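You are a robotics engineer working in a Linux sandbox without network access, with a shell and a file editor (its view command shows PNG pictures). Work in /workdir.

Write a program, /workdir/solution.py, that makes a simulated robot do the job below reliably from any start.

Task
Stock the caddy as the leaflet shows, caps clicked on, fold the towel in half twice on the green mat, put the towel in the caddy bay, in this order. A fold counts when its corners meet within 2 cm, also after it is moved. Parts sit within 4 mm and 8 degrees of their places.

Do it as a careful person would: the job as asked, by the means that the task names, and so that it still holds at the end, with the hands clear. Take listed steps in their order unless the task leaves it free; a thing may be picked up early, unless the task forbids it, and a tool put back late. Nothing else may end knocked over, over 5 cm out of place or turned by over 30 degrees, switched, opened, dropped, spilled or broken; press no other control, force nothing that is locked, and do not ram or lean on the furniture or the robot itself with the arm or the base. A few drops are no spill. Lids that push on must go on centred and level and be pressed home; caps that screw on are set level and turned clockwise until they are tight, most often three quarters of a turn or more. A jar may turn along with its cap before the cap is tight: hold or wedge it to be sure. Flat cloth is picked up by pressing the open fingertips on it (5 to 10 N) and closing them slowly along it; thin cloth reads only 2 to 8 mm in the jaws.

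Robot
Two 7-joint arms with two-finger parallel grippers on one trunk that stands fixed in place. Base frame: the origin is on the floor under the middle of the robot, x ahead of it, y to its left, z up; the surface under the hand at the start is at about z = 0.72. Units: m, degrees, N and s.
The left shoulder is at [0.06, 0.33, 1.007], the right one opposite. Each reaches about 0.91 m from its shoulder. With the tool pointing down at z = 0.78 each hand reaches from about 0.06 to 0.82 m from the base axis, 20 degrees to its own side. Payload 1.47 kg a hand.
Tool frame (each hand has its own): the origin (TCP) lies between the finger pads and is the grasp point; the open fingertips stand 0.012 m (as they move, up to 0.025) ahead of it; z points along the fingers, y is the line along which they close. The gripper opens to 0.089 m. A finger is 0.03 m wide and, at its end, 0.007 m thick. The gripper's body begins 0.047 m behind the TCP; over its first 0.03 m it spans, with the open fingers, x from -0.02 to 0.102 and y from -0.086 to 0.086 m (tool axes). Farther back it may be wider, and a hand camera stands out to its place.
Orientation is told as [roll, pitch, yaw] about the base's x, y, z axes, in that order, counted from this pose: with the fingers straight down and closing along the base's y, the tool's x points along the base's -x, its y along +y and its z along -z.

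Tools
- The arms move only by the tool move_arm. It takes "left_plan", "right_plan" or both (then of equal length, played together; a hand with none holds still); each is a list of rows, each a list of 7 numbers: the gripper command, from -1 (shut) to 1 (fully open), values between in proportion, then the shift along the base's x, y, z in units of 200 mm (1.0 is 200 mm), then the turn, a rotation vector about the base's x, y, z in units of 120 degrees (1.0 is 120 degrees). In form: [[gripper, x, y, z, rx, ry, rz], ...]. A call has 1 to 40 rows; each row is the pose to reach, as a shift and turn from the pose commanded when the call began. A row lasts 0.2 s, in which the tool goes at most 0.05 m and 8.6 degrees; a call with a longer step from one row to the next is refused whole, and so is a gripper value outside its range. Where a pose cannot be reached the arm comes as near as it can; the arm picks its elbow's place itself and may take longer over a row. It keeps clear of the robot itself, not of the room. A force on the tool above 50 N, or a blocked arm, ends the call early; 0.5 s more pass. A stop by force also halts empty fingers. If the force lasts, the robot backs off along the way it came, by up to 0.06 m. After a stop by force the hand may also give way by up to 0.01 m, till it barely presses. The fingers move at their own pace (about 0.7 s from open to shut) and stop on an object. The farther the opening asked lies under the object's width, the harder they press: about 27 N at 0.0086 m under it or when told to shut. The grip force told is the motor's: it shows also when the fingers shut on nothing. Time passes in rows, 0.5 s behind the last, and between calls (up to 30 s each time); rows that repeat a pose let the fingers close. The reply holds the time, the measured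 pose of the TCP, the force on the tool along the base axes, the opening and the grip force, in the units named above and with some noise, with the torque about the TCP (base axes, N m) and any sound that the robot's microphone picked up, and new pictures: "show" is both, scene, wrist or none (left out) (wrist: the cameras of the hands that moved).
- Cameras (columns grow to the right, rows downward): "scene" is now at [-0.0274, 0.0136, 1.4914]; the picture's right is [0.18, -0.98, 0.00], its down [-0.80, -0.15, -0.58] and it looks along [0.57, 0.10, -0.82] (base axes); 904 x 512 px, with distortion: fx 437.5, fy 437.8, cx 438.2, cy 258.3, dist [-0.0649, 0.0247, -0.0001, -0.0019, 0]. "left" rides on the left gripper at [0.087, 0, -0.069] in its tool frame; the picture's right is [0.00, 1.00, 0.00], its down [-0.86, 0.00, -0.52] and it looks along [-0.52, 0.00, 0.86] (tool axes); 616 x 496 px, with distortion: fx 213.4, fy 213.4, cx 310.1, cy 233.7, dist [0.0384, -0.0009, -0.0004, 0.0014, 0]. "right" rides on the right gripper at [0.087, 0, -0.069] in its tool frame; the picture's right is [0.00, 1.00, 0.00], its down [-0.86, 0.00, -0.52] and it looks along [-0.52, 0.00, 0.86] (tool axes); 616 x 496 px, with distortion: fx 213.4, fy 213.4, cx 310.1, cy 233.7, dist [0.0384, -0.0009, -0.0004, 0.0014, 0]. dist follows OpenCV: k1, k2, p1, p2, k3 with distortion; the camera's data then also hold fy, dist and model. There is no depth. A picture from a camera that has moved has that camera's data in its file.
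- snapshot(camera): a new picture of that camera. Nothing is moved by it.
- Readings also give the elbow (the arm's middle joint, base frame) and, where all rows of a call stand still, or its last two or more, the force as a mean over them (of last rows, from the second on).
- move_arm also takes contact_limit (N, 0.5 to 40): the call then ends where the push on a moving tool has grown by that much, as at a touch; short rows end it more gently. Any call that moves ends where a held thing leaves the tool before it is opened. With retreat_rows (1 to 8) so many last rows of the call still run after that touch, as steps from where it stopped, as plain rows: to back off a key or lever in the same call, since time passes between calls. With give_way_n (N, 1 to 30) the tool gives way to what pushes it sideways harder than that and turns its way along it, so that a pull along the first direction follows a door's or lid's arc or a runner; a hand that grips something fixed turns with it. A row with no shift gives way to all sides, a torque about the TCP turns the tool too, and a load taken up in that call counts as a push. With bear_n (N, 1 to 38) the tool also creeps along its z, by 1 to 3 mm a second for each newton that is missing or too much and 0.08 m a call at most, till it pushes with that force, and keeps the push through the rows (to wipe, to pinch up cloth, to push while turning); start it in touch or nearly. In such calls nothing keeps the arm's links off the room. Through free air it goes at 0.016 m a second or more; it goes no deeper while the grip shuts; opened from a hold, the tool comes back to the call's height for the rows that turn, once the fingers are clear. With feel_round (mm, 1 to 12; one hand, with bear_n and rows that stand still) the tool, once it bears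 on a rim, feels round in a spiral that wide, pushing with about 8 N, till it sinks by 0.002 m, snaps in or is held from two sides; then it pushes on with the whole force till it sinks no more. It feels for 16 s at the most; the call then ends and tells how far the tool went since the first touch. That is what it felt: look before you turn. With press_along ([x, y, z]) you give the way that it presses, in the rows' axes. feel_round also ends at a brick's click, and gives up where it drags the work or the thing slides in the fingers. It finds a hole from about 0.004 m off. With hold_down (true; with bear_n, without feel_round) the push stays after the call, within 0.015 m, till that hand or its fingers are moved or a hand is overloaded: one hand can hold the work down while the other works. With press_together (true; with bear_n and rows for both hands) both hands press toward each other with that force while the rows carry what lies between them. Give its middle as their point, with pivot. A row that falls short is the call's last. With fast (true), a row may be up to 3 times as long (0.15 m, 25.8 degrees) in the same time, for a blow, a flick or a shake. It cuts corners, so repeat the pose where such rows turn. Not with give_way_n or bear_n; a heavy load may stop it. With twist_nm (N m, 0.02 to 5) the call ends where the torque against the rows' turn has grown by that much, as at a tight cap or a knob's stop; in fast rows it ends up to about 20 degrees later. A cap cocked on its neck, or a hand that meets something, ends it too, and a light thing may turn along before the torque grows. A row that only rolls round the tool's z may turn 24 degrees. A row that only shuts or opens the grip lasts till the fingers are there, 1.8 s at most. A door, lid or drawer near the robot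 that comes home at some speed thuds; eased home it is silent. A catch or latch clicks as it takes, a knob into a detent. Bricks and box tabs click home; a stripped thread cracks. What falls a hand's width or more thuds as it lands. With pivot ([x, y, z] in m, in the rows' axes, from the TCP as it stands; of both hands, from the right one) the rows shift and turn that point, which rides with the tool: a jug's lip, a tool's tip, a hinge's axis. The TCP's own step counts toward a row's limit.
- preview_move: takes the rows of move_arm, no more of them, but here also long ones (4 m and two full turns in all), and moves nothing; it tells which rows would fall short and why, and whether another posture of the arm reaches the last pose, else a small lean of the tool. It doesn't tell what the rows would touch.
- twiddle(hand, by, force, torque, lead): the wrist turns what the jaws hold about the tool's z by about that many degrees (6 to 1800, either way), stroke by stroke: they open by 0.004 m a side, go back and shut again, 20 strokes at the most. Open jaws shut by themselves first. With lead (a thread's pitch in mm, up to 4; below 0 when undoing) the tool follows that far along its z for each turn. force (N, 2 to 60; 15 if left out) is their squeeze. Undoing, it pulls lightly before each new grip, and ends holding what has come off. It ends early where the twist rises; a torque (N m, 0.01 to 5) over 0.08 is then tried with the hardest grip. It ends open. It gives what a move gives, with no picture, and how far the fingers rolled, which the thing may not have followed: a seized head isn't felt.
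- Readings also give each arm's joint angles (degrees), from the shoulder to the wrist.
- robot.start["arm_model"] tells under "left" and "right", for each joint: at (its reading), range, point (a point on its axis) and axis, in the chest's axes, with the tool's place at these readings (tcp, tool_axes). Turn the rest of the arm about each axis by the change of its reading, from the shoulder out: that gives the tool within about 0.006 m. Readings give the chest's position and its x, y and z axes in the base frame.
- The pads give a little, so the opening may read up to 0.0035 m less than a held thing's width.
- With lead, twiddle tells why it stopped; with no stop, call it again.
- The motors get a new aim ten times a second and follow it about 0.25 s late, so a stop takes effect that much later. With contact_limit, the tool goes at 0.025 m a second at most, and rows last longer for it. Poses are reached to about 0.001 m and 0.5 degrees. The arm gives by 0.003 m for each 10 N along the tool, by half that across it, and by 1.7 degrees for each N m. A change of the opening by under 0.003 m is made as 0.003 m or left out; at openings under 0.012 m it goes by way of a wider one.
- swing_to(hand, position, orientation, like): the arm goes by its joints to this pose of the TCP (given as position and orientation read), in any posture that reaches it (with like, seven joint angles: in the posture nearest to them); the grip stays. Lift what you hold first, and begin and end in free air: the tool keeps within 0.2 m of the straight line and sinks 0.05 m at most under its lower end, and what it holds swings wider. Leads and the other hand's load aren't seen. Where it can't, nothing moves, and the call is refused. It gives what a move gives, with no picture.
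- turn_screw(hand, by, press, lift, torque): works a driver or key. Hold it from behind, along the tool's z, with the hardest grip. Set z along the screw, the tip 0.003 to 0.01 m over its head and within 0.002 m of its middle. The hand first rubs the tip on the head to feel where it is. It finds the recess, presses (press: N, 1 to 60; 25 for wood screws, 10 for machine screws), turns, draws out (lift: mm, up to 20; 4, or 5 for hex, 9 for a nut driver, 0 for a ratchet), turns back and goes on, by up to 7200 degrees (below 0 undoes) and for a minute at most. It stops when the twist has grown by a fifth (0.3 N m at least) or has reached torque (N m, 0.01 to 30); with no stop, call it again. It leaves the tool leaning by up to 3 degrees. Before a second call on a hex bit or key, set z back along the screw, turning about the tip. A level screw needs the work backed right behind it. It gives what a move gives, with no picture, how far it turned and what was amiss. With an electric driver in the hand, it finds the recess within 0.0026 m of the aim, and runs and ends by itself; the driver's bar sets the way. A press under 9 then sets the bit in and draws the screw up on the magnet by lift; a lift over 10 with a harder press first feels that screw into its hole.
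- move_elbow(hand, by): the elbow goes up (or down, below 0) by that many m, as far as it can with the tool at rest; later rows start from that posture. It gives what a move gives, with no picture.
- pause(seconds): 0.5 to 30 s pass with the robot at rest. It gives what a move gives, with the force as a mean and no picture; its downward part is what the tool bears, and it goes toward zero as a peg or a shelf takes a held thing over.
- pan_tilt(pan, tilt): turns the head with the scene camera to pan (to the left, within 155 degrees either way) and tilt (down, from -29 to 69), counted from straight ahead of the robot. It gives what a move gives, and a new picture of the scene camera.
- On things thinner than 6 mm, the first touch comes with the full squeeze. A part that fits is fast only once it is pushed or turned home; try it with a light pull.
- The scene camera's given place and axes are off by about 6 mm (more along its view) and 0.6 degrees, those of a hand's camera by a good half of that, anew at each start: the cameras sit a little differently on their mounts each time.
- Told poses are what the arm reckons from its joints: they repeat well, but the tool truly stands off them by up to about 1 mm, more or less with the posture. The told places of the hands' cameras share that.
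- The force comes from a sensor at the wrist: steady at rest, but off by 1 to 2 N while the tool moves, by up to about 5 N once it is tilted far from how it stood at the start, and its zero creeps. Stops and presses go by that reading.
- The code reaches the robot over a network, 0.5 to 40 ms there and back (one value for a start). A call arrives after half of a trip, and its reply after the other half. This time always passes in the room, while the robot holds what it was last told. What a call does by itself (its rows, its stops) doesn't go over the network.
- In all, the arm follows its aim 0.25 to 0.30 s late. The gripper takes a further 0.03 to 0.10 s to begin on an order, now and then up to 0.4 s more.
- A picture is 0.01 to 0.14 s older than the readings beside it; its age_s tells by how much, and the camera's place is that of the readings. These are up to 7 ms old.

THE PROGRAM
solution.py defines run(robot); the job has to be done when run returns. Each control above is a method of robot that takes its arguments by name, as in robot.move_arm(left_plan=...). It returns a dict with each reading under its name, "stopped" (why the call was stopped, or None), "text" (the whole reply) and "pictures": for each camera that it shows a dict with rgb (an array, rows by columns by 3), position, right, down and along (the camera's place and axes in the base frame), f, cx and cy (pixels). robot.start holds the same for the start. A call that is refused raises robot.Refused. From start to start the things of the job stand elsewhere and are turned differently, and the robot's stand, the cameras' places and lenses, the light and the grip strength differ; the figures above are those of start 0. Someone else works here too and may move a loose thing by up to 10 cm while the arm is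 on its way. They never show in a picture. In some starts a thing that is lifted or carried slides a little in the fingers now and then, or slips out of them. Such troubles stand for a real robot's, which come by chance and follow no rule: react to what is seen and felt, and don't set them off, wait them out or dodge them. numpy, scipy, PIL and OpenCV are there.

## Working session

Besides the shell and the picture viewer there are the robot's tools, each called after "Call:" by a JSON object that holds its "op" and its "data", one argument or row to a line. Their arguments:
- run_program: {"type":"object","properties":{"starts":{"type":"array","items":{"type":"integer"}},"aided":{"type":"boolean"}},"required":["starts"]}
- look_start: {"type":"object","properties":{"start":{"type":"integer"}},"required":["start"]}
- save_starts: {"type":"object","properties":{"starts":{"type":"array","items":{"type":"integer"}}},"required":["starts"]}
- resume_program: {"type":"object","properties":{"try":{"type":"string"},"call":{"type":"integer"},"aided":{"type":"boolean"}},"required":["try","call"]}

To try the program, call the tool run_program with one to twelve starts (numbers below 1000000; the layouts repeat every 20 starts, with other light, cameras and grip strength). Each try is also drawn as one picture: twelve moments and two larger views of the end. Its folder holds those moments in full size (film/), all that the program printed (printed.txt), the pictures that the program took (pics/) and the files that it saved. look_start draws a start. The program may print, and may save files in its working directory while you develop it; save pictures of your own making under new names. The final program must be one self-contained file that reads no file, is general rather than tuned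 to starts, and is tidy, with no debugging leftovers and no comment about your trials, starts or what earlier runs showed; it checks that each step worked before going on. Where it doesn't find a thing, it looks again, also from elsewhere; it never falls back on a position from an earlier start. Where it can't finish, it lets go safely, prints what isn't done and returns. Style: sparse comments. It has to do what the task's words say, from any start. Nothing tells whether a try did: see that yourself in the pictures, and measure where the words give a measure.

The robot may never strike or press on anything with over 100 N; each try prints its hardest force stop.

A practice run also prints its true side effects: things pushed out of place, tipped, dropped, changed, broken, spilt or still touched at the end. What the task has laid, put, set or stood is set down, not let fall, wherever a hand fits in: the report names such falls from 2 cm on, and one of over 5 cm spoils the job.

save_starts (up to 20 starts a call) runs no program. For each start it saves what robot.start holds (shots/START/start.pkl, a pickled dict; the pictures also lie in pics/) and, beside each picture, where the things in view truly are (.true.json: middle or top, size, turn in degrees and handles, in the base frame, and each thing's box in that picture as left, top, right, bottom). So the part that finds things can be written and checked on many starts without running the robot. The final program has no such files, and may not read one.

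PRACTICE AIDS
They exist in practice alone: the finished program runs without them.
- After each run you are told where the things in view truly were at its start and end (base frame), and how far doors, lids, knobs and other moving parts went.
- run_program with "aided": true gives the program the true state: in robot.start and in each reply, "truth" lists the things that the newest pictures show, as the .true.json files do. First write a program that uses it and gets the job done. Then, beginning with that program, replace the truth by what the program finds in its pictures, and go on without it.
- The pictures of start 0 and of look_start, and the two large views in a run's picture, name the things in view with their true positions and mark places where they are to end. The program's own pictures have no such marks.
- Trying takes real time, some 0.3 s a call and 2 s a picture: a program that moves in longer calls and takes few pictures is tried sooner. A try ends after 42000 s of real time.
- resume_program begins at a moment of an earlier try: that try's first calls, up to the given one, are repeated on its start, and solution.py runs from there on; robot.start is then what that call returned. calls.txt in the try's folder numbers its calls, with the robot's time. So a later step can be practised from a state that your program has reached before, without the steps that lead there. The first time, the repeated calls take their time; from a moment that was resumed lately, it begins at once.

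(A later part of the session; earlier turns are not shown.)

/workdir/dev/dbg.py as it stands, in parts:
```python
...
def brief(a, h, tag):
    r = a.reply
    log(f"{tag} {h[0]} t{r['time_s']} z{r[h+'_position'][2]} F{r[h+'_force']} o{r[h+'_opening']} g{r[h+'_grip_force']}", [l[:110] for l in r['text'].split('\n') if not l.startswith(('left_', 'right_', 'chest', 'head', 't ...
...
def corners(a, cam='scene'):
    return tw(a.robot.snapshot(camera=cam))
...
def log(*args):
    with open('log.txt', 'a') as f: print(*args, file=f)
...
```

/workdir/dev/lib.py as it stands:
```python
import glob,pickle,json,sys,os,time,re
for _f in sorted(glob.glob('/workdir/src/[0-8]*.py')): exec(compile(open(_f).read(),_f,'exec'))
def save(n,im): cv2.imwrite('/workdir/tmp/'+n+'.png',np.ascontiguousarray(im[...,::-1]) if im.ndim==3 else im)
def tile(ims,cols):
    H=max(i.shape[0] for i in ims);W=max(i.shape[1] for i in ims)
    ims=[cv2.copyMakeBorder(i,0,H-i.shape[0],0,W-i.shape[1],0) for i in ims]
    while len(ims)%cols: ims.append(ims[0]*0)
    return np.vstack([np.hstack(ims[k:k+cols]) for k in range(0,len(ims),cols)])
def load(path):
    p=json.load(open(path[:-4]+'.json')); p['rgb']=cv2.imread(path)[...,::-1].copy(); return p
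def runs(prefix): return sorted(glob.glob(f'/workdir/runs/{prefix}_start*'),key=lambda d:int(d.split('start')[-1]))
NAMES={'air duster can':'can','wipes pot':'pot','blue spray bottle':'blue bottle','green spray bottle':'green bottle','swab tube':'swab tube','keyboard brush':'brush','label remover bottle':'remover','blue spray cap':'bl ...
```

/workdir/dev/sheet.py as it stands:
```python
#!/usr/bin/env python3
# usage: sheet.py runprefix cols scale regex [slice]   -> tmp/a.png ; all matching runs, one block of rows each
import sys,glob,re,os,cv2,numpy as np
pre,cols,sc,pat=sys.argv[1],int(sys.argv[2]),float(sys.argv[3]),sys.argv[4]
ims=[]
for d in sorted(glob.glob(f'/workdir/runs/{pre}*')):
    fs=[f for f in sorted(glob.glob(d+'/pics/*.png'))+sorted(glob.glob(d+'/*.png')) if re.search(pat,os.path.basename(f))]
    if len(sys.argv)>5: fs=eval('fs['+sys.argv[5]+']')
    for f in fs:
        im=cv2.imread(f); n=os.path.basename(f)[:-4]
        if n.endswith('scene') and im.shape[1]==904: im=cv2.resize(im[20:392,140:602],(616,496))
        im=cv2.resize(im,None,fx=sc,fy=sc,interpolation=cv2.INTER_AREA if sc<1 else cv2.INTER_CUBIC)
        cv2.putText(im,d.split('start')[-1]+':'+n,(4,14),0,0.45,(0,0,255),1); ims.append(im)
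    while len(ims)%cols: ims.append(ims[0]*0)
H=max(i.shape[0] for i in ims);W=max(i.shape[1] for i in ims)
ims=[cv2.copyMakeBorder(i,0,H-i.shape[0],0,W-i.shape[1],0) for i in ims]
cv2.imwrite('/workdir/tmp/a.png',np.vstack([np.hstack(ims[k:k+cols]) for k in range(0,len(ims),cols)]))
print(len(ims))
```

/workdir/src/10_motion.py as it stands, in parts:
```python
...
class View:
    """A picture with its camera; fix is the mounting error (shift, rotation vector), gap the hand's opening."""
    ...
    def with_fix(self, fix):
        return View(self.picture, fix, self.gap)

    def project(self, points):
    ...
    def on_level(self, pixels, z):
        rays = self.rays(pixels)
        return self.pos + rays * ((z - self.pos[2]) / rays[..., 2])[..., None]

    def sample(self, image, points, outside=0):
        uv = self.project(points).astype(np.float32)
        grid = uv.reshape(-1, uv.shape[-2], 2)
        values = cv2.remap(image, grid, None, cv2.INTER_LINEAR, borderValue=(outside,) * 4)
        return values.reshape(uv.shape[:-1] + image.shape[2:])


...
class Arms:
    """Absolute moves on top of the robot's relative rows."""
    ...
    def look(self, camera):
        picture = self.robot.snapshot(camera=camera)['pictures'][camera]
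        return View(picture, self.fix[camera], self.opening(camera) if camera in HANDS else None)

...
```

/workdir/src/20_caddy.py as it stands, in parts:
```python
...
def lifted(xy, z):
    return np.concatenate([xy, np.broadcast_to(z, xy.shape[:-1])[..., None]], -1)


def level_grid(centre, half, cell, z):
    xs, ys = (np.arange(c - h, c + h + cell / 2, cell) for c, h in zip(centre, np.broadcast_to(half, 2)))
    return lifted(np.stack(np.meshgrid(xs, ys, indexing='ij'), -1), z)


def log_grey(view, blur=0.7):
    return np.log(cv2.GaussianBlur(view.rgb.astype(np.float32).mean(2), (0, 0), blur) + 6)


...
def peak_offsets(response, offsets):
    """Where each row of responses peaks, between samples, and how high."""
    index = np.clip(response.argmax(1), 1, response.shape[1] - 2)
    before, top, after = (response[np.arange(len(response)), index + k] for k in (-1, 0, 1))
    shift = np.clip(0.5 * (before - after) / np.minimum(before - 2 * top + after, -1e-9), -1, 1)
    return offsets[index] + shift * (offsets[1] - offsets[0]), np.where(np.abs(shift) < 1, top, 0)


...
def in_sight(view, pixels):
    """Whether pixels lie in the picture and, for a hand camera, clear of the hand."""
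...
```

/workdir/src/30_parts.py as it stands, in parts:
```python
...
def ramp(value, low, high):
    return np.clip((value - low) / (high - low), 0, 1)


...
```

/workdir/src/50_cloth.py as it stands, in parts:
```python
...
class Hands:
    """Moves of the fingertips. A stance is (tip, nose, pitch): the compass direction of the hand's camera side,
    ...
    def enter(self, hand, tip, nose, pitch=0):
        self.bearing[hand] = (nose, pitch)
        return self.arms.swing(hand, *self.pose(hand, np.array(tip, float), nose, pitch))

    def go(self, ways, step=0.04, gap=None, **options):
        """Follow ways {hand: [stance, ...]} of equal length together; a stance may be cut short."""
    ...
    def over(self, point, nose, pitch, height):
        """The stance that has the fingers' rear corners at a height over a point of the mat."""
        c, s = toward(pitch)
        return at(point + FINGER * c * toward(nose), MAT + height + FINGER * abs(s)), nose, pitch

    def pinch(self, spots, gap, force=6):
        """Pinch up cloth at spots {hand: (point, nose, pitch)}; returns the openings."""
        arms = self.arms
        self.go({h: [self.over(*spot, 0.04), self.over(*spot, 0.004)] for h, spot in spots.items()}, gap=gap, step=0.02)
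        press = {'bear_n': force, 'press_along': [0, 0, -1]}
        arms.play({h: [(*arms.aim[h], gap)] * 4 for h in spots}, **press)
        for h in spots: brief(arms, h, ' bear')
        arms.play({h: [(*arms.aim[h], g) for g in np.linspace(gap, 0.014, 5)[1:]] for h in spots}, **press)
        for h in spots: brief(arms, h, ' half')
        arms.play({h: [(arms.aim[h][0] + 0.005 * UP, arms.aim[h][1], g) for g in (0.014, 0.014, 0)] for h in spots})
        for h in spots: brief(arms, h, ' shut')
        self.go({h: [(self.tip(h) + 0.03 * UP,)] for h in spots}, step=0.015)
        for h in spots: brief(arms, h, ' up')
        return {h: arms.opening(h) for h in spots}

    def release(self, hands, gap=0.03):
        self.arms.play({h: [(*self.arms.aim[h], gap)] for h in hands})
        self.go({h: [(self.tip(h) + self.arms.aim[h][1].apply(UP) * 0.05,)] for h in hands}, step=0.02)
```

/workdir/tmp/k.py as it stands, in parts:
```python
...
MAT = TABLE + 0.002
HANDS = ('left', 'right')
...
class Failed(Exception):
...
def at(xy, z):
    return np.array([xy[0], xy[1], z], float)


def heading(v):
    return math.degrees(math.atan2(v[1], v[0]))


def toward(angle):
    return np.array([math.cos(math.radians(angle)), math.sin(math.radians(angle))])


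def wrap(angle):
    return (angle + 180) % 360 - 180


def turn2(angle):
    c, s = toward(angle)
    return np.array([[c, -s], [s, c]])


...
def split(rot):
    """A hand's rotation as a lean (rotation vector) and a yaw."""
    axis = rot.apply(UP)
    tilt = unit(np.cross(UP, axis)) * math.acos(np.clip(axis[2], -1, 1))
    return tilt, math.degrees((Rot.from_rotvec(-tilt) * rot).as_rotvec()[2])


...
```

Call:
{"op": "resume_program", "data": {
  "try": "010_start12",
  "call": 28,
  "aided": true
}}

```text
start 12: the program ran to its end; ended at 90 s after 20 calls; force stops 0; side effects: none; picture: runs/012_start12/film.png
truly, at the start (base frame, m): cleaning caddy middle [0.65, -0.2, 0.738], turned -85.0 degrees; air duster can middle [0.464, -0.005, 0.8], turned -154.0 degrees; wipes pot middle [0.425, -0.223, 0.761], turned -12.0 degrees; blue spray bottle middle [0.443, -0.156, 0.772], turned -9.0 degrees; green spray bottle middle [0.48, -0.083, 0.772], turned -9.0 degrees; swab tube middle [0.375, -0.118, 0.759], turned -109.0 degrees; keyboard brush middle [0.33, -0.292, 0.76], turned 82.0 degrees; label remover bottle middle [0.333, 0.013, 0.757], turned -9.0 degrees; blue spray cap middle [0.346, -0.228, 0.733], turned -134.0 degrees; green spray cap middle [0.454, -0.383, 0.733], turned -100.0 degrees; red spray cap middle [0.364, -0.357, 0.733], turned 141.0 degrees; teal pot lid middle [0.44, -0.325, 0.728], turned -91.0 degrees; towel middle [0.57, 0.203, 0.74], its own corners [[0.581, 0.252, 0.723], [0.667, 0.16, 0.742], [0.664, 0.137, 0.735], [0.424, 0.193, 0.723]], 31% lying open; green mat top [0.56, 0.25, 0.722], turned -90.0 degrees; caddy bay top [0.644, -0.13, 0.725], turned -85.0 degrees
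truly, at the end (base frame, m): cleaning caddy middle [0.65, -0.2, 0.738], turned -85.0 degrees; air duster can middle [0.464, -0.005, 0.8], turned -154.0 degrees; wipes pot middle [0.425, -0.223, 0.761], turned -12.0 degrees; blue spray bottle middle [0.443, -0.156, 0.772], turned -9.0 degrees; green spray bottle middle [0.48, -0.083, 0.772], turned -9.0 degrees; swab tube middle [0.375, -0.118, 0.759], turned -109.0 degrees; keyboard brush middle [0.33, -0.292, 0.76], turned 82.0 degrees; label remover bottle middle [0.333, 0.013, 0.757], turned -9.0 degrees; blue spray cap middle [0.346, -0.228, 0.733], turned -134.0 degrees; green spray cap middle [0.454, -0.383, 0.733], turned -100.0 degrees; red spray cap middle [0.364, -0.357, 0.733], turned 141.0 degrees; teal pot lid middle [0.44, -0.325, 0.728], turned -91.0 degrees; towel middle [0.553, 0.287, 0.726], its own corners [[0.67, 0.118, 0.738], [0.381, 0.151, 0.735], [0.479, 0.323, 0.723], [0.731, 0.387, 0.726]], 75% lying open; green mat top [0.56, 0.25, 0.722], turned -90.0 degrees; caddy bay top [0.644, -0.13, 0.725], turned -85.0 degrees; leaflet middle [0.968, -0.092, 0.853], turned -102.0 degrees
```

```bash
cd /workdir; cat runs/012*/log.txt; python3 dev/sheet.py 012 4 0.55 '0[0-9][0-9]_'
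```

```text
   towel [[0.447, 0.216, 0.723], [0.58, 0.09, 0.741], [0.524, 0.23, 0.724], [0.585, 0.389, 0.752]] open 0.37 top 0.761 sides [0.223 0.184 0.152 0.173]
 bear r t71.1 z0.7481 F[-1.7, -2.5, 6.5] o0.0605 g1.5 
 half r t73.7 z0.7518 F[-1.4, -1.3, 6.1] o0.0128 g2.3 
 shut r t75.2 z0.7536 F[0.0, 0.5, 1.1] o0.0017 g27.9 
 up r t76.2 z0.7834 F[0.3, 0.5, 0.4] o0.0017 g27.7 
   towel [[0.449, 0.216, 0.758], [0.58, 0.091, 0.74], [0.522, 0.229, 0.739], [0.585, 0.389, 0.752]] open 0.36 top 0.762 sides [0.22  0.182 0.15  0.172]
tips [array([0.48 , 0.221, 0.761])]
span 0.26 10.5
   towel [[0.397, 0.114, 1.07], [0.419, 0.138, 0.784], [0.439, 0.306, 0.83], [0.387, 0.36, 1.063]] open 0.14 top 1.07 sides [0.246 0.288 0.175 0.245]
   towel [[0.67, 0.118, 0.738], [0.381, 0.151, 0.735], [0.479, 0.323, 0.723], [0.731, 0.387, 0.726]] open 0.75 top 0.746 sides [0.276 0.291 0.198 0.26 ]
8
```

View /workdir/tmp/a.png

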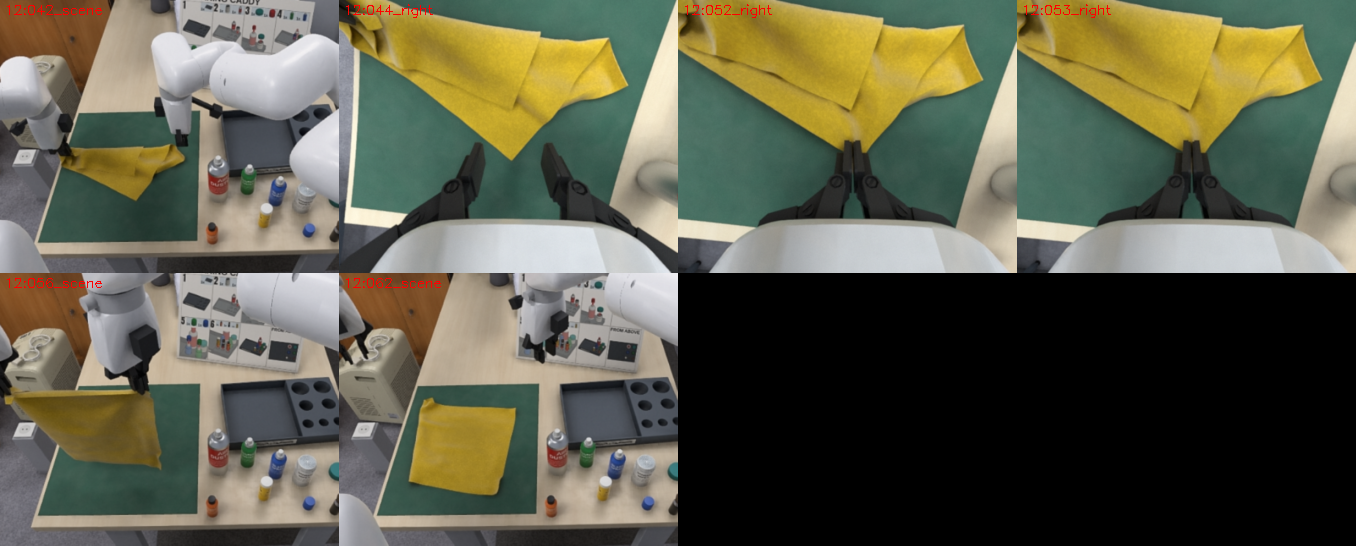

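```bash
cd /workdir
cat > src/40_mat.py <<'E'


# ---------------------------------------------------------------- the mat and the towel in pictures

class Mat:
    def __init__(self, x, y, yaw, depth, width):
        self.xy, self.yaw, self.half = np.array([x, y], float), float(yaw), np.array([depth, width]) / 2

    def world(self, uv):
        return self.xy + np.asarray(uv, float) @ turn2(self.yaw).T

    def local(self, xy):
        return (np.asarray(xy, float) - self.xy) @ turn2(self.yaw)


def channels(view):
    return cv2.split(cv2.GaussianBlur(view.rgb.astype(np.float32), (0, 0), 0.7) + 1)


def green_map(view):
    r, g, b = channels(view)
    return ramp(g / r, 1.15, 1.3) * ramp(g / b, 0.9, 1.0) * ramp(g, 15, 25)


def yellow_map(view):
    r, g, b = channels(view)
    return ramp(b / np.minimum(r, g), 0.62, 0.42) * ramp(g / r, 1.3, 1.15) * ramp(g / r, 0.55, 0.62) * ramp(g, 20, 30)


def largest_patch(mask):
    labels, count = ndimage.label(mask)
    return labels == 1 + np.bincount(labels.ravel(), minlength=2)[1:].argmax() if count else mask


def spot_mat(view):
    """The mat's rough place in a picture of the table, or None."""
    grid = level_grid((0.6, 0.2), (0.4, 0.6), 0.004, MAT)
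    green = largest_patch(ndimage.binary_opening(view.sample(green_map(view), grid) > 0.5, iterations=3))
    if green.sum() * 0.004 ** 2 < 0.05:
        return None
    centre, size, angle = cv2.minAreaRect(grid[green][:, :2].astype(np.float32))
    quarter = round(angle / 90)
    return Mat(*centre, angle - 90 * quarter, *(size[::-1] if quarter % 2 else size))


def mat_rims(view, mat, reach):
    """Pixels on the mat's edges, each with its edge's outward normal in the mat's axes."""
    grey, green = log_grey(view), green_map(view)
    offsets = np.linspace(-reach, reach, 25)
    pixels, normals = [], []
    for normal in np.array([(1, 0), (0, 1), (-1, 0), (0, -1)]):
        line = (normal + np.linspace(-0.95, 0.95, 40)[:, None] * normal[::-1]) * mat.half
        inner, outer = (view.sample(grey, lifted(mat.world(line[:, None] + (offsets + d)[:, None] * normal), MAT), 9)
                        for d in (-0.001, 0.001))
        offset, strength = peak_offsets(np.exp(outer) - np.exp(inner), offsets)
        rim = line + offset[:, None] * normal
        keep = (strength > 12) & (outer.max(1) < 8) & (view.sample(green, lifted(mat.world(rim - 0.006 * normal), MAT)) > 0.5)
        rim = view.project(lifted(mat.world(rim), MAT))
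        keep &= in_sight(view, rim)
        pixels.append(rim[keep])
        normals.append(np.tile(normal, (keep.sum(), 1)))
    return np.vstack(pixels), np.vstack(normals)


def fit_mat(views, mat):
    """Refine the mat and the mounting errors of the cameras in views {camera: [view, ...]} together."""
    prior = np.concatenate([[*mat.xy, mat.yaw, *(2 * mat.half)], *(seen[0].fix for seen in views.values())])
    spread = np.array([0.03, 0.03, 5, 0.03, 0.03] + [0.005, 0.005, 0.005, 0.009, 0.009, 0.009] * len(views))

    def unpack(values):
        return Mat(*values[:5]), [view.with_fix(fix) for fix, seen in zip(values[5:].reshape(-1, 6), views.values())
                                  for view in seen]

    def misfit(values, rims):
        mat, fixed = unpack(values)
        errors = [(mat.local(view.on_level(pixels, MAT)[:, :2]) * normals).sum(1) - np.abs(normals) @ mat.half
                  for view, (pixels, normals) in zip(fixed, rims) if len(pixels)]
        return np.concatenate([*errors, (values - prior) / spread * 0.001])

    state = prior
    for reach in (0.03, 0.012, 0.005, 0.003):
        mat, fixed = unpack(state)
        rims = [mat_rims(view, mat, reach) for view in fixed]
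        state = optimize.least_squares(misfit, state, args=(rims,), loss='cauchy', f_scale=reach / 4, x_scale=spread,
                                       max_nfev=15).x
    return Mat(*state[:5]), dict(zip(views, state[5:].reshape(-1, 6)))


def cloth_points(view, centre, half, cell=0.001, z=MAT + 0.002):
    """Points of the mat's level that the towel covers in a picture."""
    grid = level_grid(centre, half, cell, z)
    mask = (view.sample(yellow_map(view), grid) > 0.5) & in_sight(view, view.project(grid))
    return grid[largest_patch(ndimage.binary_opening(mask))][:, :2]


def cloth_tip(points, inward):
    """The outermost of the points against a compass direction, and the direction in which the cloth lies from it."""
    for _ in range(2):
        depth = points @ toward(inward)
        tip = points[depth < depth.min() + 0.004].mean(0)
        tip += toward(inward) * (depth.min() - tip @ toward(inward))
        near = points[np.linalg.norm(points - tip, axis=1) < 0.045]
        inward += np.clip(wrap(heading(near.mean(0) - tip) - inward), -20, 20)
    return tip, inward
E
cat > src/60_towel.py <<'E'


# ---------------------------------------------------------------- the towel

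SIDE = 0.32
PITCH = 25
HOLDS = 0.0012


class Towel:
    def __init__(self, arms):
        self.arms, self.hands, self.mat = arms, Hands(arms), None

    def park(self, hand):
        self.hands.enter(hand, [0.3, self.arms.chain[hand].side * 0.55, 1.03], 0)

    def survey(self, cameras):
        """Find the mat, and learn from its edges how the cameras are mounted."""
        arms, hands = self.arms, self.hands
        for hand in HANDS:
            self.park(hand)
        views = {'scene': [arms.look('scene')]}
        rough = spot_mat(views['scene'][0])
        for hand in cameras:
            views[hand] = []
            side = arms.chain[hand].side
            for k, (uv, z, nose) in enumerate((((-0.13, -0.06 + 0.1 * side), 0.96, -50), ((-0.1, -0.1), 0.88, 30), ((-0.06, -0.02 + 0.05 * side), 0.95, 100))):
                stance = (at(rough.world(uv), z + 0.05 * (side < 0)), side * nose, 0)
                if k == 0:
                    hands.enter(hand, *stance)
                else:
                    hands.go({hand: [stance]})
                views[hand].append(arms.look(hand))
            self.park(hand)
        self.mat, fixes = fit_mat(views, rough)
        arms.fix.update(fixes)
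        log('mat', self.mat.xy, self.mat.yaw, self.mat.half * 2, {k: v.round(4).tolist() for k, v in fixes.items()})

    def seen(self, camera='scene', centre=None, half=None):
        view = self.arms.look(camera)
        if centre is None:
            return cloth_points(view, self.mat.xy, self.mat.half + 0.03, 0.002)
        return cloth_points(view, centre, half)

    def scoop(self, tips, inset=0.02, gap=0.06):
        """Pinch the tips {hand: (point, direction of the cloth)} after a close look at each."""
        hands = self.hands
        hands.go({h: [(at(hands.tip(h), max(0.84, hands.tip(h)[2])),), hands.over(point, nose, PITCH, 0.1),
                      hands.over(point, nose, PITCH, 0.045)] for h, (point, nose) in tips.items()}, gap=gap)
        spots = {}
        for hand, (point, nose) in tips.items():
            points = self.seen(hand, point, 0.07)
            if len(points) < 200:
                raise Failed('the towel is not where it was')
            point, nose = cloth_tip(points, nose)
            log('scoop', hand, point.round(3), round(nose), 'from', tips[hand])
            spots[hand] = (point + inset * toward(nose), nose, PITCH)
        for more in (0, 0.012):
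            opening = hands.pinch({h: (p + more * toward(nose), nose, pitch) for h, (p, nose, pitch) in spots.items()}, gap + more)
            spots = {h: spot for h, spot in spots.items() if opening[h] < HOLDS}
            if not spots:
                return
        raise Failed('the pinch caught no cloth')

    def trail(self, hand, spot, direction, length):
        """Let the towel hang from one hand, then lay its lowest tip out behind it."""
        hands = self.hands
        way = toward(direction)
        nose = hands.bearing[hand][0]
        hands.go({hand: [(at(hands.tip(hand), 1.05), nose, 0), (at(spot - 0.03 * way, MAT + length + 0.03),)]})
        corners(self.arms)
        hands.go({hand: [(at(spot + s * way, MAT + length - sink),)
                         for s, sink in ((0, 0.01), (0.1, 0.06), (0.2, 0.12), (0.27, 0.19))]}, step=0.03)
        corners(self.arms)
        return cloth_tip(self.seen('scene', spot + 0.06 * way, 0.12), direction)

    def stretch(self, middle, direction, noses, least, most):
        """Draw the held points apart until the cloth is taut; returns the span."""
        hands = self.hands
        way = at(toward(direction), 0)
        side = {h: self.arms.chain[h].side * way / 2 for h in HANDS}
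        hands.go({h: [(middle + side[h] * least, noses[h], 0)] for h in HANDS})
        hands.go({h: [(middle + side[h] * most,)] for h in HANDS}, step=0.005, contact_limit=3)
        span = np.linalg.norm(hands.tip('left') - hands.tip('right'))
        log('span', round(span, 3), [self.arms.opening(h) for h in HANDS])
        return span

    def sweep(self, middle, direction, span, path, **options):
        """Carry the held edge along a path of (advance, height[, pitch]); direction points to the left hand."""
        way, ahead = toward(direction), toward(direction - 90)
        hands = self.hands
        return hands.go({h: [(at(middle + self.arms.chain[h].side * way * span / 2 + ahead * s, MAT + z),
                              hands.bearing[h][0], *more) for s, z, *more in path] for h in HANDS}, step=0.03, **options)

    def spread(self):
        arms, hands, mat = self.arms, self.hands, self.mat
        points = self.seen()
        middle = points.mean(0)
        reach = (points - middle) @ np.array([toward(a + 180) for a in range(-90, 91, 10)]).T
        tip, nose = cloth_tip(points, -90 + 10 * reach.max(0).argmax())
        hands.enter('left', at(tip, 0.9), nose, PITCH)
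        self.scoop({'left': (tip, nose)}, 0.03, 0.07)

        tip, nose = self.trail('left', mat.world([-0.15, -0.14]), 55, 0.41)
        hands.enter('right', at(tip - 0.1 * toward(nose), 1.0), nose, PITCH)
        self.scoop({'right': (tip, nose)})
        hands.go({'right': [(at(hands.tip('right'), 0.85),)]})
        hands.release(['left'], 0.04)
        hands.go({'left': [(at(mat.world([-0.1, 0.3]), 1.0), -90, 0)]})

        spot = mat.world([-0.13, 0.08])
        spot[1] = min(spot[1], -0.33 + math.sqrt(0.74 ** 2 - (spot[0] - 0.06) ** 2))
        tip, nose = self.trail('right', spot, -90, 0.43)
        self.scoop({'left': (tip, nose)})

        middle = mat.world([-0.16, 0.06])
        hands.go({'left': [(at(hands.tip('left'), 0.97),)], 'right': [(at(hands.tip('right'), 1.0),)]})
        span = self.stretch(at(middle, MAT + 0.28), 65, {'left': -115, 'right': 65}, 0.3, 0.44)
        corners(arms)
        self.sweep(middle, 65, span - 0.006, ((-0.02, 0.23), (0.02, 0.2), (0.12, 0.15), (0.2, 0.09), (0.26, 0.02)))
        corners(arms)
        hands.release(['left'], 0.04)
        hands.go({'left': [(at(hands.tip('left') + [0, 0.05, 0], 0.9),)]})
        corners(arms)
        tip, nose = cloth_tip(self.seen(), -25)
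        self.scoop({'left': (tip, nose)})

        middle = mat.world([-0.22, -0.01])
        hands.go({'left': [(at(hands.tip('left') + [0.05, -0.02, 0], 0.9),)], 'right': [(at(hands.tip('right') + [-0.05, 0.03, 0], 0.9),)]})
        span = self.stretch(at(middle, MAT + 0.36), 90, {'left': -45, 'right': 45}, 0.2, 0.32)
        corners(arms)
        self.sweep(middle, 90, span - 0.006, ((-0.03, 0.32), (0.0, 0.29), (0.08, 0.25), (0.18, 0.17), (0.28, 0.07), (0.32, 0.02)))
        hands.release(HANDS, 0.04)
        hands.go({h: [(at(hands.tip(h), 0.9),)] for h in HANDS})
        for hand in HANDS:
            self.park(hand)
        corners(arms)
E
cat > dev/e9.py <<'E'

def run(robot):
    a = Arms(robot); t = Towel(a)
    t.survey(HANDS)
    try:
        t.spread()
    except Failed as e:
        print('FAILED', e); corners(a)
E
python3 - <<'E'
s=open('/workdir/src/50_cloth.py').read()
s=s.replace("        for h in spots: brief(arms, h, ' bear')\n","").replace("        for h in spots: brief(arms, h, ' half')\n","").replace("        for h in spots: brief(arms, h, ' shut')\n","")
open('/workdir/src/50_cloth.py','w').write(s)
s=open('/workdir/dev/dbg.py').read()
s+='''
_play = Arms.play
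def _logged(self, ways, **options):
    ok = _play(self, ways, **options)
    if not ok: log('   !!', self.reply['time_s'], [l[:200] for l in self.reply['text'].split('\\n') if not l.startswith(('left_', 'right_', 'chest', 'head', 'time', 'left joints', 'right joints', 'stops so'))], [[round(v) for v in self.reply[h + '_joint angles']] for h in ways])
    return ok
Arms.play = _logged
_swing = Arms.swing
def _swung(self, hand, pos, rot, elbow=0.0):
    ok = _swing(self, hand, pos, rot, elbow)
    if not ok: log('   !! swing failed', hand, np.round(pos, 3), rot.as_euler('xyz', degrees=True).round())
    return ok
Arms.swing = _swung
'''
open('/workdir/dev/dbg.py','w').write(s)
E
cd dev; python3 - <<'E'
from lib import *
for s in range(20):
    p=load(f'/workdir/shots/{s}/pics/000_scene.png'); v=View(p); m=spot_mat(v)
    m2,f=fit_mat({'scene':[v]},m)
    print(s,m.xy.round(3),round(m.yaw,1),(m.half*2).round(3),'|',m2.xy.round(3),round(m2.yaw,1),(m2.half*2).round(3),len(cloth_points(v,m.xy,m.half+.03,.002)))
E
```

```text
0 [0.544 0.344] -0.6 [0.452 0.396] | [0.555 0.348] -0.3 [0.461 0.401] 6362
1 [0.608 0.296] 0.0 [0.448 0.392] | [0.611 0.299] -0.3 [0.461 0.401] 7717
2 [0.546 0.256] 0.0 [0.452 0.392] | [0.556 0.258] 0.3 [0.462 0.401] 7995
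3 [0.562 0.262] 0.0 [0.46  0.396] | [0.557 0.26 ] 0.2 [0.463 0.403] 7849
4 [0.598 0.292] -0.0 [0.444 0.384] | [0.597 0.299] -0.0 [0.451 0.392] 6403
5 [0.62  0.231] -0.7 [0.452 0.391] | [0.609 0.236] -0.5 [0.456 0.397] 8057
6 [0.658 0.142] 0.0 [0.46  0.396] | [0.656 0.149] 0.1 [0.463 0.402] 8007
7 [0.62  0.262] 0.0 [0.464 0.404] | [0.607 0.258] 0.1 [0.464 0.404] 7636
8 [0.569 0.246] -0.6 [0.452 0.393] | [0.566 0.246] -0.6 [0.458 0.398] 8135
9 [0.562 0.26 ] -0.0 [0.452 0.392] | [0.559 0.244] -0.4 [0.457 0.397] 5336
10 [0.65  0.306] 0.0 [0.452 0.396] | [0.656 0.31 ] -0.2 [0.461 0.402] 5571
11 [0.566 0.206] -0.0 [0.46  0.396] | [0.557 0.198] -0.0 [0.456 0.397] 7141
12 [0.558 0.248] 0.0 [0.452 0.392] | [0.553 0.25 ] 0.2 [0.458 0.399] 8230
13 [0.562 0.258] 0.0 [0.46  0.396] | [0.561 0.26 ] 0.0 [0.464 0.403] 7834
14 [0.616 0.156] 0.0 [0.456 0.392] | [0.61  0.153] 0.1 [0.46  0.399] 7655
15 [0.554 0.282] 0.0 [0.452 0.388] | [0.559 0.292] 0.3 [0.46  0.397] 6265
16 [0.558 0.256] 0.0 [0.452 0.392] | [0.555 0.256] 0.2 [0.458 0.399] 8092
17 [0.576 0.1  ] 0.0 [0.456 0.392] | [0.553 0.102] -0.4 [0.451 0.395] 7904
18 [0.564 0.236] 0.0 [0.456 0.392] | [0.564 0.24 ] -0.1 [0.461 0.4  ] 8337
19 [0.564 0.202] 0.0 [0.456 0.396] | [0.56  0.202] 0.2 [0.46 0.4 ] 7612
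```

```bash
cd /workdir; cat > dev/mkt.sh <<'E'
#!/bin/bash
# towel experiment: mkt.sh dev/eN.py
cd /workdir; dev/mk.sh src/00_head.py src/10_motion.py src/20_caddy.py src/30_parts.py src/40_mat.py src/50_cloth.py src/60_towel.py dev/dbg.py "$@"; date
E
chmod +x dev/mkt.sh; dev/mkt.sh dev/e9.py
```

```text
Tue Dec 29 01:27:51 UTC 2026
```

Call:
{"op": "run_program", "data": {
  "starts": [2,10,15,19],
  "aided": true
}}

```text
start 2: the program ran to its end; ended at 153 s after 84 calls; force stops 0; side effects: none; picture: runs/013_start2/film.png
truly, at the start (base frame, m): cleaning caddy middle [0.645, -0.17, 0.738], turned -88.0 degrees; air duster can middle [0.42, 0.004, 0.8], turned -12.0 degrees; wipes pot middle [0.436, -0.22, 0.761], turned 5.0 degrees; blue spray bottle middle [0.393, -0.152, 0.772], turned -2.0 degrees; green spray bottle middle [0.479, -0.127, 0.772], turned -2.0 degrees; swab tube middle [0.351, -0.301, 0.759], turned 92.0 degrees; keyboard brush middle [0.384, -0.356, 0.76], turned -135.0 degrees; label remover bottle middle [0.39, -0.065, 0.757], turned 38.0 degrees; blue spray cap middle [0.34, -0.101, 0.733], turned 177.0 degrees; green spray cap middle [0.37, -0.242, 0.733], turned -146.0 degrees; red spray cap middle [0.327, -0.353, 0.733], turned -12.0 degrees; teal pot lid middle [0.472, -0.326, 0.728], turned -70.0 degrees; towel middle [0.505, 0.295, 0.74], its own corners [[0.535, 0.346, 0.723], [0.598, 0.261, 0.76], [0.581, 0.204, 0.723], [0.371, 0.29, 0.723]], 30% lying open; green mat top [0.56, 0.25, 0.722], turned -90.0 degrees; caddy bay top [0.643, -0.1, 0.725], turned -88.0 degrees
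truly, at the end (base frame, m): cleaning caddy middle [0.649, -0.176, 0.738], turned -90.0 degrees; air duster can middle [0.42, 0.004, 0.8], turned -12.0 degrees; wipes pot middle [0.436, -0.22, 0.761], turned 5.0 degrees; blue spray bottle middle [0.393, -0.152, 0.772], turned -2.0 degrees; green spray bottle middle [0.479, -0.127, 0.772], turned -2.0 degrees; swab tube middle [0.351, -0.301, 0.759], turned 92.0 degrees; keyboard brush middle [0.384, -0.356, 0.76], turned -135.0 degrees; label remover bottle middle [0.39, -0.065, 0.757], turned 38.0 degrees; blue spray cap middle [0.34, -0.101, 0.733], turned 177.0 degrees; green spray cap middle [0.37, -0.242, 0.733], turned -146.0 degrees; red spray cap middle [0.327, -0.353, 0.733], turned -12.0 degrees; teal pot lid middle [0.472, -0.326, 0.728], turned -70.0 degrees; towel middle [0.519, 0.239, 0.724], its own corners [[0.697, 0.362, 0.723], [0.694, 0.101, 0.74], [0.342, 0.095, 0.723], [0.353, 0.394, 0.723]], 93% lying open; green mat top [0.56, 0.25, 0.722], turned -90.0 degrees; caddy bay top [0.649, -0.106, 0.725], turned -90.0 degrees

start 10: the program ran to its end; ended at 149 s after 84 calls; force stops 0; side effects: none; picture: runs/013_start10/film.png
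truly, at the start (base frame, m): cleaning caddy middle [0.755, -0.104, 0.738], turned -89.0 degrees; air duster can middle [0.54, 0.046, 0.8], turned -5.0 degrees; wipes pot middle [0.565, -0.176, 0.761], turned -11.0 degrees; blue spray bottle middle [0.568, -0.1, 0.772], turned -2.0 degrees; green spray bottle middle [0.56, -0.028, 0.772], turned -45.0 degrees; swab tube middle [0.438, -0.042, 0.759], turned 131.0 degrees; keyboard brush middle [0.481, -0.299, 0.76], turned 176.0 degrees; label remover bottle middle [0.469, 0.014, 0.757], turned 67.0 degrees; blue spray cap middle [0.5, -0.192, 0.733], turned 155.0 degrees; green spray cap middle [0.486, -0.122, 0.733], turned -139.0 degrees; red spray cap middle [0.43, -0.222, 0.733], turned -71.0 degrees; teal pot lid middle [0.544, -0.27, 0.728], turned -122.0 degrees; towel middle [0.651, 0.348, 0.741], its own corners [[0.686, 0.389, 0.723], [0.717, 0.287, 0.736], [0.708, 0.254, 0.723], [0.525, 0.357, 0.723]], 28% lying open; green mat top [0.66, 0.3, 0.722], turned -90.0 degrees; caddy bay top [0.753, -0.034, 0.725], turned -89.0 degrees
truly, at the end (base frame, m): cleaning caddy middle [0.761, -0.108, 0.738], turned -91.0 degrees; air duster can middle [0.54, 0.046, 0.801], turned -5.0 degrees; wipes pot middle [0.565, -0.176, 0.761], turned -11.0 degrees; blue spray bottle middle [0.568, -0.1, 0.772], turned -2.0 degrees; green spray bottle middle [0.56, -0.028, 0.772], turned -45.0 degrees; swab tube middle [0.438, -0.042, 0.759], turned 131.0 degrees; keyboard brush middle [0.481, -0.299, 0.76], turned 176.0 degrees; label remover bottle middle [0.469, 0.014, 0.757], turned 67.0 degrees; blue spray cap middle [0.5, -0.192, 0.733], turned 155.0 degrees; green spray cap middle [0.486, -0.122, 0.733],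 turned -139.0 degrees; red spray cap middle [0.43, -0.222, 0.733], turned -71.0 degrees; teal pot lid middle [0.544, -0.27, 0.728], turned -122.0 degrees; towel middle [0.678, 0.27, 0.733], its own corners [[0.731, 0.421, 0.739], [0.755, 0.164, 0.723], [0.631, 0.163, 0.727], [0.478, 0.276, 0.73]], 44% lying open; green mat top [0.66, 0.3, 0.722], turned -90.0 degrees; caddy bay top [0.762, -0.038, 0.725], turned -91.0 degrees

start 15: the program ran to its end; ended at 71 s after 45 calls; force stops 3, the hardest at 59 N; side effects: kit towel is still touched; picture: runs/013_start15/film.png
truly, at the start (base frame, m): cleaning caddy middle [0.651, -0.126, 0.738], turned -92.0 degrees; air duster can middle [0.465, -0.022, 0.8], turned -8.0 degrees; wipes pot middle [0.413, -0.218, 0.761], turned 5.0 degrees; blue spray bottle middle [0.478, -0.119, 0.772], turned -7.0 degrees; green spray bottle middle [0.485, 0.048, 0.772], turned 103.0 degrees; swab tube middle [0.422, -0.13, 0.759], turned -150.0 degrees; keyboard brush middle [0.372, 0.018, 0.76], turned -93.0 degrees; label remover bottle middle [0.386, -0.075, 0.757], turned -169.0 degrees; blue spray cap middle [0.335, -0.034, 0.733], turned 3.0 degrees; green spray cap middle [0.365, -0.155, 0.733], turned -125.0 degrees; red spray cap middle [0.341, -0.326, 0.733], turned -68.0 degrees; teal pot lid middle [0.42, -0.298, 0.728], turned 41.0 degrees; towel middle [0.565, 0.334, 0.741], its own corners [[0.599, 0.368, 0.723], [0.631, 0.27, 0.746], [0.583, 0.212, 0.723], [0.521, 0.312, 0.761]], 25% lying open; green mat top [0.56, 0.3, 0.722], turned -90.0 degrees; caddy bay top [0.655, -0.056, 0.725], turned -92.0 degrees
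truly, at the end (base frame, m): cleaning caddy middle [0.651, -0.126, 0.738], turned -92.0 degrees; air duster can middle [0.465, -0.022, 0.8], turned -8.0 degrees; wipes pot middle [0.413, -0.218, 0.761], turned 5.0 degrees; blue spray bottle middle [0.478, -0.119, 0.772], turned -7.0 degrees; green spray bottle middle [0.485, 0.048, 0.772], turned 103.0 degrees; swab tube middle [0.422, -0.13, 0.759], turned -150.0 degrees; keyboard brush middle [0.372, 0.018, 0.76], turned -93.0 degrees; label remover bottle middle [0.386, -0.075, 0.757], turned -169.0 degrees; blue spray cap middle [0.335, -0.034, 0.733], turned 3.0 degrees; green spray cap middle [0.365, -0.155, 0.733], turned -125.0 degrees; red spray cap middle [0.341, -0.326, 0.733], turned -68.0 degrees; teal pot lid middle [0.42, -0.298, 0.728], turned 41.0 degrees; towel middle [0.566, 0.402, 0.778], its own corners [[0.509, 0.492, 0.728], [0.549, 0.296, 0.723], [0.563, 0.292, 0.726], [0.549, 0.381, 0.817]], 21% lying open; green mat top [0.56, 0.3, 0.722], turned -90.0 degrees; caddy bay top [0.655, -0.056, 0.725], turned -92.0 degrees
FAILED the pinch caught no cloth

start 19: the program ran to its end; ended at 152 s after 84 calls; force stops 0; side effects: none; picture: runs/013_start19/film.png
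truly, at the start (base frame, m): cleaning caddy middle [0.647, -0.253, 0.738], turned -89.0 degrees; air duster can middle [0.46, -0.055, 0.8], turned 56.0 degrees; wipes pot middle [0.337, -0.151, 0.761], turned 153.0 degrees; blue spray bottle middle [0.489, -0.211, 0.772], turned -110.0 degrees; green spray bottle middle [0.476, -0.145, 0.772], turned 121.0 degrees; swab tube middle [0.316, -0.037, 0.759], turned -100.0 degrees; keyboard brush middle [0.461, -0.277, 0.76], turned 74.0 degrees; label remover bottle middle [0.387, -0.038, 0.757], turned -179.0 degrees; blue spray cap middle [0.413, -0.213, 0.733], turned 82.0 degrees; green spray cap middle [0.386, -0.329, 0.733], turned -17.0 degrees; red spray cap middle [0.36, -0.228, 0.733], turned 87.0 degrees; teal pot lid middle [0.435, -0.399, 0.728], turned -18.0 degrees; towel middle [0.548, 0.145, 0.741], its own corners [[0.59, 0.175, 0.723], [0.579, 0.069, 0.739], [0.569, 0.044, 0.723], [0.427, 0.208, 0.723]], 29% lying open; green mat top [0.56, 0.2, 0.722], turned -90.0 degrees; caddy bay top [0.646, -0.183, 0.725], turned -89.0 degrees
truly, at the end (base frame, m): cleaning caddy middle [0.647, -0.253, 0.738], turned -89.0 degrees; air duster can middle [0.46, -0.055, 0.801], turned 56.0 degrees; wipes pot middle [0.337, -0.151, 0.761], turned 153.0 degrees; blue spray bottle middle [0.489, -0.211, 0.772], turned -110.0 degrees; green spray bottle middle [0.476, -0.145, 0.772], turned 121.0 degrees; swab tube middle [0.316, -0.037, 0.759], turned -100.0 degrees; keyboard brush middle [0.461, -0.277, 0.76], turned 74.0 degrees; label remover bottle middle [0.387, -0.038, 0.757], turned -179.0 degrees; blue spray cap middle [0.413, -0.213, 0.733], turned 82.0 degrees; green spray cap middle [0.386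, -0.329, 0.733], turned -17.0 degrees; red spray cap middle [0.36, -0.228, 0.733], turned 87.0 degrees; teal pot lid middle [0.435, -0.399, 0.728], turned -18.0 degrees; towel middle [0.578, 0.183, 0.726], its own corners [[0.448, 0.061, 0.729], [0.659, 0.019, 0.735], [0.643, 0.358, 0.744], [0.423, 0.344, 0.723]], 74% lying open; green mat top [0.56, 0.2, 0.722], turned -90.0 degrees; caddy bay top [0.646, -0.183, 0.725], turned -89.0 degrees
```

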